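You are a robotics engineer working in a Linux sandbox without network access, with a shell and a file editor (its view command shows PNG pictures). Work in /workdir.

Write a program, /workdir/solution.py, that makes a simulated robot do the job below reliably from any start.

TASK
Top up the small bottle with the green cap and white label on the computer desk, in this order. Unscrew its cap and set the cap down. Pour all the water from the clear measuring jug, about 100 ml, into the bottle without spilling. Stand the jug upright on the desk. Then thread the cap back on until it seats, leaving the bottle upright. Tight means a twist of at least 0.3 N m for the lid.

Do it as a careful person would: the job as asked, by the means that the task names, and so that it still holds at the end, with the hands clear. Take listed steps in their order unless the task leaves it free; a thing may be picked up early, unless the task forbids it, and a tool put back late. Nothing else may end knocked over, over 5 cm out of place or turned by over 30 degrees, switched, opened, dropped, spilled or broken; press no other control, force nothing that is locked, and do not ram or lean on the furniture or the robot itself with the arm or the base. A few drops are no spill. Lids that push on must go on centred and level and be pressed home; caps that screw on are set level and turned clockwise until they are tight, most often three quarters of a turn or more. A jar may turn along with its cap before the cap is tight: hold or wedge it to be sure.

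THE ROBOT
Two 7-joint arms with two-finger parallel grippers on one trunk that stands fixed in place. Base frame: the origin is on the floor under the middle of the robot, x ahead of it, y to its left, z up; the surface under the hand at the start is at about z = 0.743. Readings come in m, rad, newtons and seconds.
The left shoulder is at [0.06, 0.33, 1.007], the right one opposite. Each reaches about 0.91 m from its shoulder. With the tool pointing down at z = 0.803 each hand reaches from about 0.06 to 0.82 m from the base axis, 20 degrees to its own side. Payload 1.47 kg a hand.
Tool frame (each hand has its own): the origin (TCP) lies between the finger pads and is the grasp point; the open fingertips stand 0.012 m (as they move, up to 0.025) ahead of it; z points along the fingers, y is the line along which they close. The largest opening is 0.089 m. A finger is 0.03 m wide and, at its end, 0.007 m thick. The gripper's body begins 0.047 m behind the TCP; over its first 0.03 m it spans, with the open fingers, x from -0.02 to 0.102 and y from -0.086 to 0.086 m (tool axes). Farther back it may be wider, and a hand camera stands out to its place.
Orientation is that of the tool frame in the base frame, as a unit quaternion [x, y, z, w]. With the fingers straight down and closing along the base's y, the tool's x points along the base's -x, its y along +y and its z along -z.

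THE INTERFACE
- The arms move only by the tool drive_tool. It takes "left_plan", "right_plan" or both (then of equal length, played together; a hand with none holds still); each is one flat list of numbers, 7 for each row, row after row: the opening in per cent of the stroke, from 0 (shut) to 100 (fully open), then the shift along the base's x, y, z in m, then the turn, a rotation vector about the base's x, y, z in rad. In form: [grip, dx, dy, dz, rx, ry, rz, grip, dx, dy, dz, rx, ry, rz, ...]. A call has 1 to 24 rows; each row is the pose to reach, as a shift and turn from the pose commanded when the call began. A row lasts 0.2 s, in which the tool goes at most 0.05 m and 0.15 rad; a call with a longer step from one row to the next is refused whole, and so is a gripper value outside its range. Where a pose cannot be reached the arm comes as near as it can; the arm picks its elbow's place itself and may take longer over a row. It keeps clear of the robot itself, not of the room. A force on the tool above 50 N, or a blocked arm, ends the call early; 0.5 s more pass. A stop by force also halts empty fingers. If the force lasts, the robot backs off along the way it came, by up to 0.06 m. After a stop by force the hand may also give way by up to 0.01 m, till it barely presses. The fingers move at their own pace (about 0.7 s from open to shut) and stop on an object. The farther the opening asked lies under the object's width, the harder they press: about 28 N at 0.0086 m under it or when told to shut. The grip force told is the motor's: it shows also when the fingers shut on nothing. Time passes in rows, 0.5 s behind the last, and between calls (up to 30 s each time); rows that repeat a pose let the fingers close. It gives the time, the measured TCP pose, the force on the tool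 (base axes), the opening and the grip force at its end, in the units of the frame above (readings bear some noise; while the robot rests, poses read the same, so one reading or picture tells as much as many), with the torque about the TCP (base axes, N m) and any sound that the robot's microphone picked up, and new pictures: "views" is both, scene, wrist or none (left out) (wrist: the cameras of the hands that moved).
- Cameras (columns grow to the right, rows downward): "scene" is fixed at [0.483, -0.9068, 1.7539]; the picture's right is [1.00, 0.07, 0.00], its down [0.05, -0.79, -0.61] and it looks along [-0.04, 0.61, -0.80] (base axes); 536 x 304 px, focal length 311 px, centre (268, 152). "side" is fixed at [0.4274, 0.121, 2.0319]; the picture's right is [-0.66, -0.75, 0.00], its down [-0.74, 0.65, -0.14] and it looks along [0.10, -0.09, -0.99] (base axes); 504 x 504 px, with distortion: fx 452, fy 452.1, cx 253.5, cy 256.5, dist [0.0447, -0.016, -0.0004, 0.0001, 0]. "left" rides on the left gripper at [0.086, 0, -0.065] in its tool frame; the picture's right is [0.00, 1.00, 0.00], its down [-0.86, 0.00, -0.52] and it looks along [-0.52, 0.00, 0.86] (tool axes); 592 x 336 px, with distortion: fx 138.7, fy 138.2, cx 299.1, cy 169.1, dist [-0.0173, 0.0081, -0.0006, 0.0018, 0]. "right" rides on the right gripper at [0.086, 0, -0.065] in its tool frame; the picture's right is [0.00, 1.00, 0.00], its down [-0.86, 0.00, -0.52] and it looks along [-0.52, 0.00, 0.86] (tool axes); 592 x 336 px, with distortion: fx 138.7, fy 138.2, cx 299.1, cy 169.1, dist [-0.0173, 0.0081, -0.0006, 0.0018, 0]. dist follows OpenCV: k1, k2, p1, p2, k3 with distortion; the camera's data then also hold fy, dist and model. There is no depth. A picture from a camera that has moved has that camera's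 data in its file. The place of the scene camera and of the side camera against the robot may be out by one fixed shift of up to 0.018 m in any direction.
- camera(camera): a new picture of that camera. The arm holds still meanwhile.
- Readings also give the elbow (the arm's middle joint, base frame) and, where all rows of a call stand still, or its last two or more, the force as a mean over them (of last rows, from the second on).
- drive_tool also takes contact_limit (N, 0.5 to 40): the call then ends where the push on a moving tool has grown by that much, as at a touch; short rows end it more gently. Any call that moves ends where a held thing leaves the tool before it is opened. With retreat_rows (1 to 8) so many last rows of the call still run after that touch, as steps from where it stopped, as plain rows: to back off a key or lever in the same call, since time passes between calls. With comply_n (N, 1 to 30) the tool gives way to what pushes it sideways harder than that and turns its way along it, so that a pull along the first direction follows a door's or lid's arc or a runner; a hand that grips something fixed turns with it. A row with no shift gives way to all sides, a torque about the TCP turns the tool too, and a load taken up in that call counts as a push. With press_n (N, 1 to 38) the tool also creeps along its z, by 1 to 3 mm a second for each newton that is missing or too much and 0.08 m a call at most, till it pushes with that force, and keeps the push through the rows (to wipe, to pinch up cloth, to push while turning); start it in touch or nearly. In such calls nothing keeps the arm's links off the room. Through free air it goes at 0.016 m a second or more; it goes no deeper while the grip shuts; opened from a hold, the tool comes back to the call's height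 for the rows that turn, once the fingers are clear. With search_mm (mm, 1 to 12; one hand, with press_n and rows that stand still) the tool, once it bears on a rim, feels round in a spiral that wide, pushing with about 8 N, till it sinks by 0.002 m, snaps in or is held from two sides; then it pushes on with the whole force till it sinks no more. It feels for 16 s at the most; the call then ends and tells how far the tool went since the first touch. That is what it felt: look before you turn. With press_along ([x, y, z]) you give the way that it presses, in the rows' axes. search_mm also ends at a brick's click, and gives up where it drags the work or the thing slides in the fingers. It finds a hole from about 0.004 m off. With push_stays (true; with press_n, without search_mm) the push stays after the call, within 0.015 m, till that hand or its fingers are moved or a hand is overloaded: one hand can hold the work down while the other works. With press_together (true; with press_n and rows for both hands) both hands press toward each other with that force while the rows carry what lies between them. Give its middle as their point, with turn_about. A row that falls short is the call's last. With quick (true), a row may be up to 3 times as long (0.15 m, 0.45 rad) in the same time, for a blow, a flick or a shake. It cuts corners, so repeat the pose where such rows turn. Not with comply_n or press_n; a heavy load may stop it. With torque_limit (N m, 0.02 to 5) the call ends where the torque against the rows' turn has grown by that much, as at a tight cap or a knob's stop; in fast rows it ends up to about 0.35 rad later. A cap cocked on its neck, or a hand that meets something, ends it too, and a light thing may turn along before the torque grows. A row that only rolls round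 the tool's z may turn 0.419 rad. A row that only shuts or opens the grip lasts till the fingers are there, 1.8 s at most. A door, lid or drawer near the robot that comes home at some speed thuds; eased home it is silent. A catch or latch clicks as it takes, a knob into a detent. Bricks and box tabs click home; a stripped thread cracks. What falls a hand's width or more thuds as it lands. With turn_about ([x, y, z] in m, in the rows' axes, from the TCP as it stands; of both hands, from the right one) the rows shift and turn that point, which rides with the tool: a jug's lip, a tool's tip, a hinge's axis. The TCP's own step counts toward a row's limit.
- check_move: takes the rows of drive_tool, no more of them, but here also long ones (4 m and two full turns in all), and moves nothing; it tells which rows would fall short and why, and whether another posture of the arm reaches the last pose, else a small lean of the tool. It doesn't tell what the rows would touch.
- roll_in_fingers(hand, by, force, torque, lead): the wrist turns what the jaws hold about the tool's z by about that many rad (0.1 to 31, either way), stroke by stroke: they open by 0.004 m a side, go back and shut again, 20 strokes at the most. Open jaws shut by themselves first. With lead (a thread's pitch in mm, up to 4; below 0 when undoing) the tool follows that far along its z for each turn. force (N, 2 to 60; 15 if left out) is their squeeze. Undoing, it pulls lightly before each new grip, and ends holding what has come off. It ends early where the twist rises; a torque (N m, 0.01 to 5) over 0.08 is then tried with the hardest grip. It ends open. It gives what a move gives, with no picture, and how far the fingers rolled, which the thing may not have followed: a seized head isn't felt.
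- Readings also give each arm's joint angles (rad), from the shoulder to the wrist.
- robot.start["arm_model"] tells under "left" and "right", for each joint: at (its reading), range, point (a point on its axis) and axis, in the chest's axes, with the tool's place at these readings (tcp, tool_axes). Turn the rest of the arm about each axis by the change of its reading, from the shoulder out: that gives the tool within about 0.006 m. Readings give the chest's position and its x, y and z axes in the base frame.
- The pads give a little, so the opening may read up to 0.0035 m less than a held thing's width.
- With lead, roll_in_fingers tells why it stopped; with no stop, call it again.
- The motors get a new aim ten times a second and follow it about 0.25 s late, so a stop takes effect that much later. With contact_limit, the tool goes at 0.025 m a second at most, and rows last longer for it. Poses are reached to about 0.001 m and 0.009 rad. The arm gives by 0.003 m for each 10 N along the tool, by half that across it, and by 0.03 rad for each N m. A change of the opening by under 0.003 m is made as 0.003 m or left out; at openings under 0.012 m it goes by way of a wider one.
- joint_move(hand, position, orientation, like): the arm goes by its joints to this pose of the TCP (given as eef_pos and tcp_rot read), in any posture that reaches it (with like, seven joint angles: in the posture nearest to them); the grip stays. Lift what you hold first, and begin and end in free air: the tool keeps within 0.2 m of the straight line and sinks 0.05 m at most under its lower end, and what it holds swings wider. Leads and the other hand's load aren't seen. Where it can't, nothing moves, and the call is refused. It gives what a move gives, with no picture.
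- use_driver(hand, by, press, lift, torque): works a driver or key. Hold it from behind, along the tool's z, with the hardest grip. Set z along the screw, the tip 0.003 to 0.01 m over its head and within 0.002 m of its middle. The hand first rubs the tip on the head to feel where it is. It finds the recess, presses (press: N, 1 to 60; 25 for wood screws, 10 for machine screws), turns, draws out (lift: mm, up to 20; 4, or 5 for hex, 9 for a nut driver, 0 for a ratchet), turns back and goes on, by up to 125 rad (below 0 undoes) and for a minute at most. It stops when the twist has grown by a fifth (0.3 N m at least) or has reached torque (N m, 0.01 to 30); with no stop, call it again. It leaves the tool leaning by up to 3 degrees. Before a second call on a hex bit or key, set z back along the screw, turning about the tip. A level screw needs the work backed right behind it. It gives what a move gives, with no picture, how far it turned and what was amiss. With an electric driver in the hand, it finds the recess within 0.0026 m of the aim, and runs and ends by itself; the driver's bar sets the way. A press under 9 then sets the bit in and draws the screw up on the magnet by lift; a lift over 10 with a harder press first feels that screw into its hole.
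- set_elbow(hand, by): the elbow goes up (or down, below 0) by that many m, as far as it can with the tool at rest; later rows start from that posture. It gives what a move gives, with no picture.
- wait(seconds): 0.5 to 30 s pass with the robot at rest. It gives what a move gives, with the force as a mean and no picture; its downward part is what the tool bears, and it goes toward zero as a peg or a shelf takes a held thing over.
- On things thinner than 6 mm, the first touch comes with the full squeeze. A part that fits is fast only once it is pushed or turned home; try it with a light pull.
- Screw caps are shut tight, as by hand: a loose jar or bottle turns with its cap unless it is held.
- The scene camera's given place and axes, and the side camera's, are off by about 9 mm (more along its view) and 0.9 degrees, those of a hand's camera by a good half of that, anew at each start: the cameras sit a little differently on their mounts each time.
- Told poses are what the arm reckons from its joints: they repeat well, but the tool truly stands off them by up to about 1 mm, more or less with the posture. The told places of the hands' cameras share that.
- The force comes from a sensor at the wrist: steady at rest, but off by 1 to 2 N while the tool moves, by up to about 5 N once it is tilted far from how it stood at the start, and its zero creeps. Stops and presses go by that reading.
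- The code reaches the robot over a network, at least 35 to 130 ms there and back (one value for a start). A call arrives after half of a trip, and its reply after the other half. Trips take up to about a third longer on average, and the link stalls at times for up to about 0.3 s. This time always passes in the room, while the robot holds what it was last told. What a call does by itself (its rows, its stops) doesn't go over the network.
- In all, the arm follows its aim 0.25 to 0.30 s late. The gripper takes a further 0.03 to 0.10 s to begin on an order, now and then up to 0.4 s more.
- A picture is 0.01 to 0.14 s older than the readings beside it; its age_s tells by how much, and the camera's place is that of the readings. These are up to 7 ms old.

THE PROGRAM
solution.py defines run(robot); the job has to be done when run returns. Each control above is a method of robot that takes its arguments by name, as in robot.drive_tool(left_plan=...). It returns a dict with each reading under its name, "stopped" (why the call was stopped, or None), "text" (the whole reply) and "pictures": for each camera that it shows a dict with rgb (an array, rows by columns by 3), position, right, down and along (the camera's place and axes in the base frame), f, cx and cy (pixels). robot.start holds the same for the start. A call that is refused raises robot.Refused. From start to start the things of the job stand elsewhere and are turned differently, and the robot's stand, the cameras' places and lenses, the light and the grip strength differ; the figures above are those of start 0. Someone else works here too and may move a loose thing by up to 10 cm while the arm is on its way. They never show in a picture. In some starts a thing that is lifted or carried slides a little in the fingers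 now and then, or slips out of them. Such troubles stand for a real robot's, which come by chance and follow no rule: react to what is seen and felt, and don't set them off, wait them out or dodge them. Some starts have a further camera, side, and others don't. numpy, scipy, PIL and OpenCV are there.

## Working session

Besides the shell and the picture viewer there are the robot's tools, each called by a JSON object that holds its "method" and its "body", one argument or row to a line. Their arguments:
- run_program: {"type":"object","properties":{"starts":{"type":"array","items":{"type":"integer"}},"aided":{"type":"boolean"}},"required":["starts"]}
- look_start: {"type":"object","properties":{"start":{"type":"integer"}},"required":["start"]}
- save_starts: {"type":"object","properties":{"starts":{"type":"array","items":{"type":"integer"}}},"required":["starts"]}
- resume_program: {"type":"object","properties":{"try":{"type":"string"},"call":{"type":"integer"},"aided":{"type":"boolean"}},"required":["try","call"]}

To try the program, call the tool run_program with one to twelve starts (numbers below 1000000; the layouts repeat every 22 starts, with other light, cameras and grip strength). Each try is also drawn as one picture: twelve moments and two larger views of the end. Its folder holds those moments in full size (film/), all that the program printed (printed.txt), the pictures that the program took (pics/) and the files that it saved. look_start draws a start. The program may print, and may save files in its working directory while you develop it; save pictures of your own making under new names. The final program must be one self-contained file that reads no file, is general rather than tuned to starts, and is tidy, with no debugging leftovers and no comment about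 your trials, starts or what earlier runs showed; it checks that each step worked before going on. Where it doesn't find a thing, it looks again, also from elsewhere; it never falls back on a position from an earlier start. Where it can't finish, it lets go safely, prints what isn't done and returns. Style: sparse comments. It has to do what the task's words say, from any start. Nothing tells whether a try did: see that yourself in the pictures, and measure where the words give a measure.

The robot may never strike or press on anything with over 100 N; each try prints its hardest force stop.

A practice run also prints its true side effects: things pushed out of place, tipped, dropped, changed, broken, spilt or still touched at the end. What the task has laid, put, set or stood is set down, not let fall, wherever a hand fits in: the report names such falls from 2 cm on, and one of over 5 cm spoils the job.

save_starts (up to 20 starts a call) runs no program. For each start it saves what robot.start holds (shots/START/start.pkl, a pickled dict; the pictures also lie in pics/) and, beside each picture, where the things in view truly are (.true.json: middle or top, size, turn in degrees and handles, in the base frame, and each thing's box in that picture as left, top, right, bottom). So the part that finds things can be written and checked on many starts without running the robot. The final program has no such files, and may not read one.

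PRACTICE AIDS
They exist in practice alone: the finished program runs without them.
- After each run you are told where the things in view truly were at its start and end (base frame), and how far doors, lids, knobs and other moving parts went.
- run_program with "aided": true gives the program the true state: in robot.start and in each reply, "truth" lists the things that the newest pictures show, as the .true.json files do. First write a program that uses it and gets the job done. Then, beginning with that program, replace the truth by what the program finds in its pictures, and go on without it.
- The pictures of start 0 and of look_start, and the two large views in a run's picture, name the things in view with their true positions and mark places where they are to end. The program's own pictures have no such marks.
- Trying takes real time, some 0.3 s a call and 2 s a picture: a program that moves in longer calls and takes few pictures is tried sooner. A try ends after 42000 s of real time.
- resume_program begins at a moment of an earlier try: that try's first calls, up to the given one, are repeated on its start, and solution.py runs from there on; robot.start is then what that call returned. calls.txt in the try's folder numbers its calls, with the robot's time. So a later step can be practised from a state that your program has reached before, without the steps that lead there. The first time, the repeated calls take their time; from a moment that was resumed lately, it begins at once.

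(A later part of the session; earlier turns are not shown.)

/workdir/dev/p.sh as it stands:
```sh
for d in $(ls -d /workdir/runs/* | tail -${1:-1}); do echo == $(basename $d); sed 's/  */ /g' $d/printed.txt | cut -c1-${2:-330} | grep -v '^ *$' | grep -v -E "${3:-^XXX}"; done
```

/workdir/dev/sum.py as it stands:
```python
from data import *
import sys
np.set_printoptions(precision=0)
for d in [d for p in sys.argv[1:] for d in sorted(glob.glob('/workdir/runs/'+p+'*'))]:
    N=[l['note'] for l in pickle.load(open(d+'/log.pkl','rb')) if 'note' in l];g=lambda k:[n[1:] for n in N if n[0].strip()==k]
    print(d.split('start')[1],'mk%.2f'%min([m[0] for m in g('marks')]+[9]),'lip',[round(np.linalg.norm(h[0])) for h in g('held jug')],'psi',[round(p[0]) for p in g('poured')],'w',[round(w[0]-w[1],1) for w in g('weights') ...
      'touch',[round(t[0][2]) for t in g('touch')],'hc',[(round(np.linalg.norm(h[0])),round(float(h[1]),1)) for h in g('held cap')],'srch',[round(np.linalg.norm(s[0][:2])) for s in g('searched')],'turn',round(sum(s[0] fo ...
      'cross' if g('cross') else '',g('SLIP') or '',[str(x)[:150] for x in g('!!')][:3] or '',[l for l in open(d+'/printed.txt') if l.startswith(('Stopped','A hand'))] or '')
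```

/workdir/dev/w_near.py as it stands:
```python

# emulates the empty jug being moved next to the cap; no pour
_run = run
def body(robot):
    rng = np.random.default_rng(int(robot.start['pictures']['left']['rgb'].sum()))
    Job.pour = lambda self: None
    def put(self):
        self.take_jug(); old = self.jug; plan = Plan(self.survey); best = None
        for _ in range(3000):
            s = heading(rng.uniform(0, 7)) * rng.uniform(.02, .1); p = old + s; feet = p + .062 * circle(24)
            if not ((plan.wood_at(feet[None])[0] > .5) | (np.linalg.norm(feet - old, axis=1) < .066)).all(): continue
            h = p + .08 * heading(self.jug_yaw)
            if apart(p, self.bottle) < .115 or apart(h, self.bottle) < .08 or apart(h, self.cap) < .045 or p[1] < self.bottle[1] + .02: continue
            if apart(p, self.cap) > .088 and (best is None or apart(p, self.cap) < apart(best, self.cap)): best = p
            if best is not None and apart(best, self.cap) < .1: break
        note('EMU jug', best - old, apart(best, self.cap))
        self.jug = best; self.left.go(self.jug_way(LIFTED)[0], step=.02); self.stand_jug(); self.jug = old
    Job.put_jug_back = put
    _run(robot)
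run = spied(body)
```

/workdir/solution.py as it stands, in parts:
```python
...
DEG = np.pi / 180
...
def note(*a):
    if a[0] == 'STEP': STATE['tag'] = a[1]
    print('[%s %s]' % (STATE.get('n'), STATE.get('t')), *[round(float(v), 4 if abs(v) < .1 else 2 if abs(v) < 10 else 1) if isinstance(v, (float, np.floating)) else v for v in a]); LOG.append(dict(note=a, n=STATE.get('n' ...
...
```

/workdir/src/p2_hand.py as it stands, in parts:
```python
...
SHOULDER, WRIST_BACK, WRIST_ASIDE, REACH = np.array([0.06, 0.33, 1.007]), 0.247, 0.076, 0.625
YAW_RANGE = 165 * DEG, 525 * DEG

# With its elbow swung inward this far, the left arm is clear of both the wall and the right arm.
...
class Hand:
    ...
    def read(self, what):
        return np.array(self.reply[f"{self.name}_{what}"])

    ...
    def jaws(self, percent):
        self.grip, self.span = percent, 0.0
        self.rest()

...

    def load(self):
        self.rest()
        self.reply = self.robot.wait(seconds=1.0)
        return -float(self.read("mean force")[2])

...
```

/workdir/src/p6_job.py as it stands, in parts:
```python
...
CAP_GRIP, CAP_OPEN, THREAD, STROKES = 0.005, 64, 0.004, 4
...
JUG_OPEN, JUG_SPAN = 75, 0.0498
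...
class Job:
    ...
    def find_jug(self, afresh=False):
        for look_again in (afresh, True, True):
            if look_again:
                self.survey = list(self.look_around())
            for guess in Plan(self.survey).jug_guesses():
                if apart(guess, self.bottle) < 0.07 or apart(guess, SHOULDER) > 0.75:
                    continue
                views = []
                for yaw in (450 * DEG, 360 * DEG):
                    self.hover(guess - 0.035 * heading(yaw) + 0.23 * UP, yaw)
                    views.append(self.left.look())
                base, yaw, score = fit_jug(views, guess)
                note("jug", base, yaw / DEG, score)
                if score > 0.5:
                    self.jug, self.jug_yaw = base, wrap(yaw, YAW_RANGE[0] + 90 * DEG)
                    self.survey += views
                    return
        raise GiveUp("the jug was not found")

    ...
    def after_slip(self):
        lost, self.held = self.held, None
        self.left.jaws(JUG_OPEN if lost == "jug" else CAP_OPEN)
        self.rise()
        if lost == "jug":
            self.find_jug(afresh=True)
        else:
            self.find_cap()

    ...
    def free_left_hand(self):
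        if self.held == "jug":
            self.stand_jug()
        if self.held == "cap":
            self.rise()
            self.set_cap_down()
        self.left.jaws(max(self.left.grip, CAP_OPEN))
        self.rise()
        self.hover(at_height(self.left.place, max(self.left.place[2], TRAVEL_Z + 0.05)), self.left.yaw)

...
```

{"method": "run_program", "body": {
  "starts": [3,7,13,16],
  "aided": true
}}

```text
start 3: the program ran to its end; ended at 290 s after 201 calls; force stops 0; side effects: none; picture: runs/028_start3/film.png
truly, at the start (base frame, m): vitamin bottle middle [0.45, -0.071, 0.804], turned 26.0 degrees; measuring jug middle [0.45, 0.113, 0.815], turned 147.0 degrees; desk top top [0.67, -0.14, 0.743], turned 0.0 degrees; lid middle [0.45, -0.071, 0.859], turned 26.0 degrees; power bank middle [0.52, 0.28, 0.75], turned 70.0 degrees
truly, at the end (base frame, m): vitamin bottle middle [0.45, -0.072, 0.804], turned 25.0 degrees; measuring jug middle [0.519, 0.126, 0.815], turned 125.0 degrees; desk top top [0.67, -0.14, 0.743], turned 0.0 degrees; lid middle [0.45, -0.072, 0.859], turned 126.0 degrees; laptop lid middle [0.485, -0.345, 0.761], turned to -0.0 degrees (shut 0.0, open 112.0); laptop middle [0.488, -0.345, 0.749], turned -91.0 degrees; computer number pad 0 key middle [0.662, -0.212, 0.76], slid to -0.0 (shut 0.0, open 0.003); display cable plug middle [0.614, -0.367, 0.75], turned -91.0 degrees; computer number pad 1 key middle [0.683, -0.212, 0.76], slid to -0.0 (shut 0.0, open 0.003); computer number pad 2 key middle [0.683, -0.233, 0.76], slid to -0.0 (shut 0.0, open 0.003); computer number pad 3 key middle [0.684, -0.254, 0.76], slid to -0.0 (shut 0.0, open 0.003); computer enter key middle [0.682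, -0.145, 0.76], slid to -0.0 (shut 0.0, open 0.003); computer number pad 4 key middle [0.704, -0.212, 0.76], slid to -0.0 (shut 0.0, open 0.003); computer number pad 5 key middle [0.704, -0.233, 0.76], slid to -0.0 (shut 0.0, open 0.003); computer m key middle [0.66, -0.073, 0.76], slid to -0.0 (shut 0.0, open 0.003); computer number pad 6 key middle [0.705, -0.254, 0.76], slid to -0.0 (shut 0.0, open 0.003)
truly, parts that move: laptop lid turns from 0 (shut) to 112 (open) degrees: -0 at the start, -0 to -0 on the way, -0 at the end; computer number pad 0 key slides from 0 (shut) to 3 (open) mm: -0 at the start, -0 to -0 on the way, -0 at the end; computer number pad 2 key slides from 0 (shut) to 3 (open) mm: -0 at the start, -0 to -0 on the way, -0 at the end; computer number pad 3 key slides from 0 (shut) to 3 (open) mm: -0 at the start, -0 to -0 on the way, -0 at the end; computer number pad 1 key slides from 0 (shut) to 3 (open) mm: -0 at the start, -0 to -0 on the way, -0 at the end; computer enter key slides from 0 (shut) to 3 (open) mm: -0 at the start, -0 to -0 on the way, -0 at the end; computer number pad 5 key slides from 0 (shut) to 3 (open) mm: -0 at the start, -0 to -0 on the way, -0 at the end; computer number pad 6 key slides from 0 (shut) to 3 (open) mm: -0 at the start, -0 to -0 on the way, -0 at the end

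start 7: the program ran to its end; ended at 231 s after 142 calls; force stops 0; side effects: none; picture: runs/028_start7/film.png
truly, at the start (base frame, m): vitamin bottle middle [0.486, -0.048, 0.804], turned -92.0 degrees; measuring jug middle [0.473, 0.1, 0.815], turned -145.0 degrees; desk top top [0.67, -0.14, 0.743], turned 0.0 degrees; lid middle [0.486, -0.048, 0.859], turned -92.0 degrees
truly, at the end (base frame, m): vitamin bottle middle [0.486, -0.048, 0.804], turned -93.0 degrees; measuring jug middle [0.546, 0.095, 0.815], turned -145.0 degrees; desk top top [0.67, -0.14, 0.743], turned 0.0 degrees; lid middle [0.486, -0.048, 0.859], turned 39.0 degrees; laptop lid middle [0.485, -0.345, 0.761], turned to -0.0 degrees (shut 0.0, open 112.0); laptop middle [0.488, -0.345, 0.749], turned -91.0 degrees; computer number pad 0 key middle [0.662, -0.212, 0.76], slid to -0.0 (shut 0.0, open 0.003); computer number pad 1 key middle [0.683, -0.212, 0.76], slid to -0.0 (shut 0.0, open 0.003); computer number pad 2 key middle [0.683, -0.233, 0.76], slid to -0.0 (shut 0.0, open 0.003); computer enter key middle [0.682, -0.145, 0.76], slid to -0.0 (shut 0.0, open 0.003); computer number pad 3 key middle [0.684, -0.254, 0.76], slid to -0.0 (shut 0.0, open 0.003); computer m key middle [0.66, -0.073, 0.76], slid to -0.0 (shut 0.0, open 0.003); computer l key middle [0.681, -0.107, 0.76], slid to -0.0 (shut 0.0, open 0.003); display cable plug middle [0.614, -0.367, 0.75], turned -91.0 degrees; computer number pad 4 key middle [0.704, -0.212, 0.76], slid to -0.0 (shut 0.0, open 0.003); computer keyboard middle [0.678, -0.1, 0.75], turned -89.0 degrees
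truly, parts that move: laptop lid turns from 0 (shut) to 112 (open) degrees: -0 at the start, -0 to -0 on the way, -0 at the end; computer number pad 0 key slides from 0 (shut) to 3 (open) mm: -0 at the start, -0 to -0 on the way, -0 at the end; computer number pad 1 key slides from 0 (shut) to 3 (open) mm: -0 at the start, -0 to -0 on the way, -0 at the end; computer number pad 2 key slides from 0 (shut) to 3 (open) mm: -0 at the start, -0 to -0 on the way, -0 at the end; computer number pad 3 key slides from 0 (shut) to 3 (open) mm: -0 at the start, -0 to -0 on the way, -0 at the end; computer enter key slides from 0 (shut) to 3 (open) mm: -0 at the start, -0 to -0 on the way, -0 at the end; computer number pad 4 key slides from 0 (shut) to 3 (open) mm: -0 at the start, -0 to -0 on the way, -0 at the end; computer number pad 5 key slides from 0 (shut) to 3 (open) mm: -0 at the start, -0 to -0 on the way, -0 at the end

start 13: the program ran to its end; ended at 267 s after 175 calls; force stops 0; side effects: none; picture: runs/028_start13/film.png
truly, at the start (base frame, m): vitamin bottle middle [0.413, -0.051, 0.804], turned 160.0 degrees; measuring jug middle [0.489, 0.103, 0.815], turned 24.0 degrees; desk top top [0.67, -0.14, 0.743], turned 0.0 degrees; lid middle [0.413, -0.051, 0.859], turned 160.0 degrees; laptop lid middle [0.485, -0.345, 0.761], turned to -0.0 degrees (shut 0.0, open 112.0); laptop middle [0.488, -0.345, 0.749], turned -91.0 degrees; power bank middle [0.52, 0.28, 0.75], turned 70.0 degrees
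truly, at the end (base frame, m): vitamin bottle middle [0.413, -0.051, 0.804], turned 161.0 degrees; measuring jug middle [0.475, 0.068, 0.815], turned 24.0 degrees; desk top top [0.67, -0.14, 0.743], turned 0.0 degrees; lid middle [0.413, -0.051, 0.859], turned -65.0 degrees; laptop lid middle [0.485, -0.345, 0.761], turned to -0.0 degrees (shut 0.0, open 112.0); laptop middle [0.488, -0.345, 0.749], turned -91.0 degrees; computer number pad 0 key middle [0.662, -0.212, 0.76], slid to -0.0 (shut 0.0, open 0.003); display cable plug middle [0.614, -0.367, 0.75], turned -91.0 degrees; computer number pad 1 key middle [0.683, -0.212, 0.76], slid to -0.0 (shut 0.0, open 0.003); computer number pad 2 key middle [0.683, -0.233, 0.76], slid to -0.0 (shut 0.0, open 0.003); computer enter key middle [0.682, -0.145, 0.76], slid to -0.0 (shut 0.0, open 0.003); computer number pad 3 key middle [0.684, -0.254, 0.76], slid to -0.0 (shut 0.0, open 0.003); computer m key middle [0.66, -0.073, 0.76], slid to -0.0 (shut 0.0, open 0.003); computer space key middle [0.635, -0.026, 0.76], slid to -0.0 (shut 0.0, open 0.003); computer l key middle [0.681, -0.107, 0.76], slid to -0.0 (shut 0.0, open 0.003); computer n key middle [0.659, -0.053, 0.76], slid to -0.0 (shut 0.0, open 0.003)
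truly, parts that move: laptop lid turns from 0 (shut) to 112 (open) degrees: -0 at the start, -0 to -0 on the way, -0 at the end; computer number pad 0 key slides from 0 (shut) to 3 (open) mm: -0 at the start, -0 to -0 on the way, -0 at the end; computer number pad 2 key slides from 0 (shut) to 3 (open) mm: -0 at the start, -0 to -0 on the way, -0 at the end; computer number pad 1 key slides from 0 (shut) to 3 (open) mm: -0 at the start, -0 to -0 on the way, -0 at the end; computer number pad 3 key slides from 0 (shut) to 3 (open) mm: -0 at the start, -0 to -0 on the way, -0 at the end; computer enter key slides from 0 (shut) to 3 (open) mm: -0 at the start, -0 to -0 on the way, -0 at the end; computer number pad 5 key slides from 0 (shut) to 3 (open) mm: -0 at the start, -0 to -0 on the way, -0 at the end; computer m key slides from 0 (shut) to 3 (open) mm: -0 at the start, -0 to -0 on the way, -0 at the end

start 16: the program ran to its end; ended at 265 s after 170 calls; force stops 0; side effects: none; picture: runs/028_start16/film.png
truly, at the start (base frame, m): vitamin bottle middle [0.432, -0.04, 0.804], turned 24.0 degrees; measuring jug middle [0.464, 0.093, 0.815], turned -177.0 degrees; desk top top [0.67, -0.14, 0.743], turned 0.0 degrees; lid middle [0.432, -0.04, 0.859], turned 24.0 degrees
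truly, at the end (base frame, m): vitamin bottle middle [0.432, -0.04, 0.804], turned 23.0 degrees; measuring jug middle [0.495, 0.107, 0.815], turned -176.0 degrees; desk top top [0.67, -0.14, 0.743], turned 0.0 degrees; lid middle [0.432, -0.04, 0.859], turned 142.0 degrees; laptop lid middle [0.485, -0.345, 0.761], turned to -0.0 degrees (shut 0.0, open 112.0); laptop middle [0.488, -0.345, 0.749], turned -91.0 degrees; computer number pad 0 key middle [0.662, -0.212, 0.76], slid to -0.0 (shut 0.0, open 0.003); computer number pad 1 key middle [0.683, -0.212, 0.76], slid to -0.0 (shut 0.0, open 0.003); computer enter key middle [0.682, -0.145, 0.76], slid to -0.0 (shut 0.0, open 0.003); computer number pad 2 key middle [0.683, -0.233, 0.76], slid to -0.0 (shut 0.0, open 0.003); computer m key middle [0.66, -0.073, 0.76], slid to -0.0 (shut 0.0, open 0.003); display cable plug middle [0.614, -0.367, 0.75], turned -91.0 degrees; computer number pad 3 key middle [0.684, -0.254, 0.76], slid to -0.0 (shut 0.0, open 0.003); computer space key middle [0.635, -0.026, 0.76], slid to -0.0 (shut 0.0, open 0.003); computer l key middle [0.681, -0.107, 0.76], slid to -0.0 (shut 0.0, open 0.003); computer n key middle [0.659, -0.053, 0.76], slid to -0.0 (shut 0.0, open 0.003)
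truly, parts that move: laptop lid turns from 0 (shut) to 112 (open) degrees: -0 at the start, -0 to -0 on the way, -0 at the end; computer number pad 0 key slides from 0 (shut) to 3 (open) mm: -0 at the start, -0 to -0 on the way, -0 at the end; computer number pad 1 key slides from 0 (shut) to 3 (open) mm: -0 at the start, -0 to -0 on the way, -0 at the end; computer number pad 2 key slides from 0 (shut) to 3 (open) mm: -0 at the start, -0 to -0 on the way, -0 at the end; computer number pad 3 key slides from 0 (shut) to 3 (open) mm: -0 at the start, -0 to -0 on the way, -0 at the end; computer enter key slides from 0 (shut) to 3 (open) mm: -0 at the start, -0 to -0 on the way, -0 at the end; computer m key slides from 0 (shut) to 3 (open) mm: -0 at the start, -0 to -0 on the way, -0 at the end; computer number pad 4 key slides from 0 (shut) to 3 (open) mm: -0 at the start, -0 to -0 on the way, -0 at the end
```

```bash
cd /workdir; sh dev/p.sh 4 150 'marks|held jug|carry|swing|twist|jug near|mount|STEP|screw [0-9]|held cap|weights'
```

```text
== 028_start13
[32 38.8] jug [0.476 0.096 0.743] 24.0 0.73
[32 38.8] spot [ 0.56 -0.048 0.743] 395.0 0.0269
[55 92.2] touch [ 0. 0. -1.1]
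[73 115.4] EMU jug [ 0.039 -0.058 0. ] 0.0979
[79 124.4] touch [0. 0. 0.1]
[86 131.9] stood [0.15 0.35 0. ] 0.8
[86 131.9] room 0.027 0.027 [0. 0. 0.] 395.0 1.0
[92 141.4] stood [-2. 2.35 0. ] 0.14
[107 159.6] jug [0.515 0.039 0.743] 24.2 0.85
[107 159.6] room -0.0158 0.0236 [-0.055 0.023 0. ] 350.0 1.0
[128 187.0] touch [0. 0. 0.7]
[135 194.3] stood [ 1. -0.35 0. ] 0.73
[138 198.0] cap [ 0.558 -0.047 0.763] 0.0025
[140 204.1] cap [ 0.56 -0.049 0.763] 0.0029
[148 221.4] seat [0. 0. 0.935]
== 028_start16
[32 39.4] jug [0.479 0.094 0.743] 183.0 0.77
[32 39.4] spot [ 0.576 -0.008 0.743] 350.0 0.0243
[55 93.8] touch [ 0. 0. -0.2]
[71 115.8] EMU jug [ 0.06 -0.015 0. ] 0.0945
[77 124.7] touch [0. 0. 0.8]
[84 132.1] stood [-0.85 0. 0. ] 0.84
[84 132.1] room 0.0243 0.0243 [0. 0. 0.] 350.0 1.0
[90 141.7] stood [ 8.95 -9.3 0. ] 0.2
[102 152.9] jug [0.539 0.079 0.743] 183.5 0.86
[102 152.9] room -0.0157 0.0134 [-0.028 0.028 0. ] 320.0 1.0
[122 179.8] touch [0. 0. 0.4]
[129 187.4] stood [-1.5 0.15 0. ] 0.81
[132 192.6] cap [ 0.575 -0.006 0.763] 0.0026
[134 198.8] cap [ 0.575 -0.008 0.763] 0.0027
[142 214.8] seat [ 0. 0. 14.938]
[143 220.1] searched [-1.189 0.608 1.838]
== 028_start3
[31 37.4] jug [0.461 0.105 0.743] 146.9 0.78
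[31 37.4] spot [ 0.564 -0.024 0.743] 425.0 0.0257
[55 92.0] touch [ 0. 0. -0.2]
[71 112.3] EMU jug [ 0.032 -0.066 0. ] 0.0944
[72 114.5] !! drive_tool ['stopped in row 4 (left hand): the held thing left the tool; the commanded pose is now the measured one']
[72 114.5] SLIP jug
[87 130.1] jug [0.483 0.058 0.743] 128.3 0.79
[101 147.0] EMU jug [ 0.017 -0.018 0. ] 0.0914
[107 155.4] touch [ 0. 0. -0.2]
[114 162.8] stood [-0.55 0.65 0. ] 0.86
[114 162.8] room 0.0014 0.0014 [0. 0. 0.] 320.0 1.0
[120 170.9] stood [ 8.8 -9.65 0. ] 0.24
[132 183.2] jug [0.498 0.041 0.743] 126.5 0.83
[132 183.2] room -0.023 0.0132 [0.031 0.074 0. ] 410.0 1.0
[154 211.8] touch [0. 0. 0.003]
[161 219.0] stood [-0.7 -1.15 0. ] 0.91
[164 221.8] cap [ 0.562 -0.026 0.763] 0.0023
[166 227.9] cap [ 0.564 -0.024 0.763] 0.0023
[173 241.0] seat [ 0. 0. 13.666]
[174 245.3] searched [-0.099 -0.381 0.266]
== 028_start7
[31 39.2] jug [0.484 0.108 0.743] 215.6 0.71
[31 39.2] spot [0.688 0.132 0.743] 455.0 0.0601
[55 96.1] touch [ 0. 0. -1.3]
[71 117.7] EMU jug [ 0.074 -0.005 0. ] 0.13
[77 127.1] touch [0. 0. 0.3]
[84 134.9] stood [-0.65 -0.65 0. ] 0.91
[84 134.9] room 0.0597 0.0597 [0. 0. 0.] 455.0 1.0
[90 141.9] stood [-10.2 7.5 0. ] 0.2
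[103 157.6] jug [0.557 0.103 0.743] 215.1 0.85
[103 157.6] room 0.018 0.018 [0. 0. 0.] 410.0 1.0
[106 161.3] cap [0.685 0.132 0.763] 0.0033
[108 167.7] cap [0.687 0.134 0.763] 0.0027
[115 183.1] seat [0. 0. 0.367]
```

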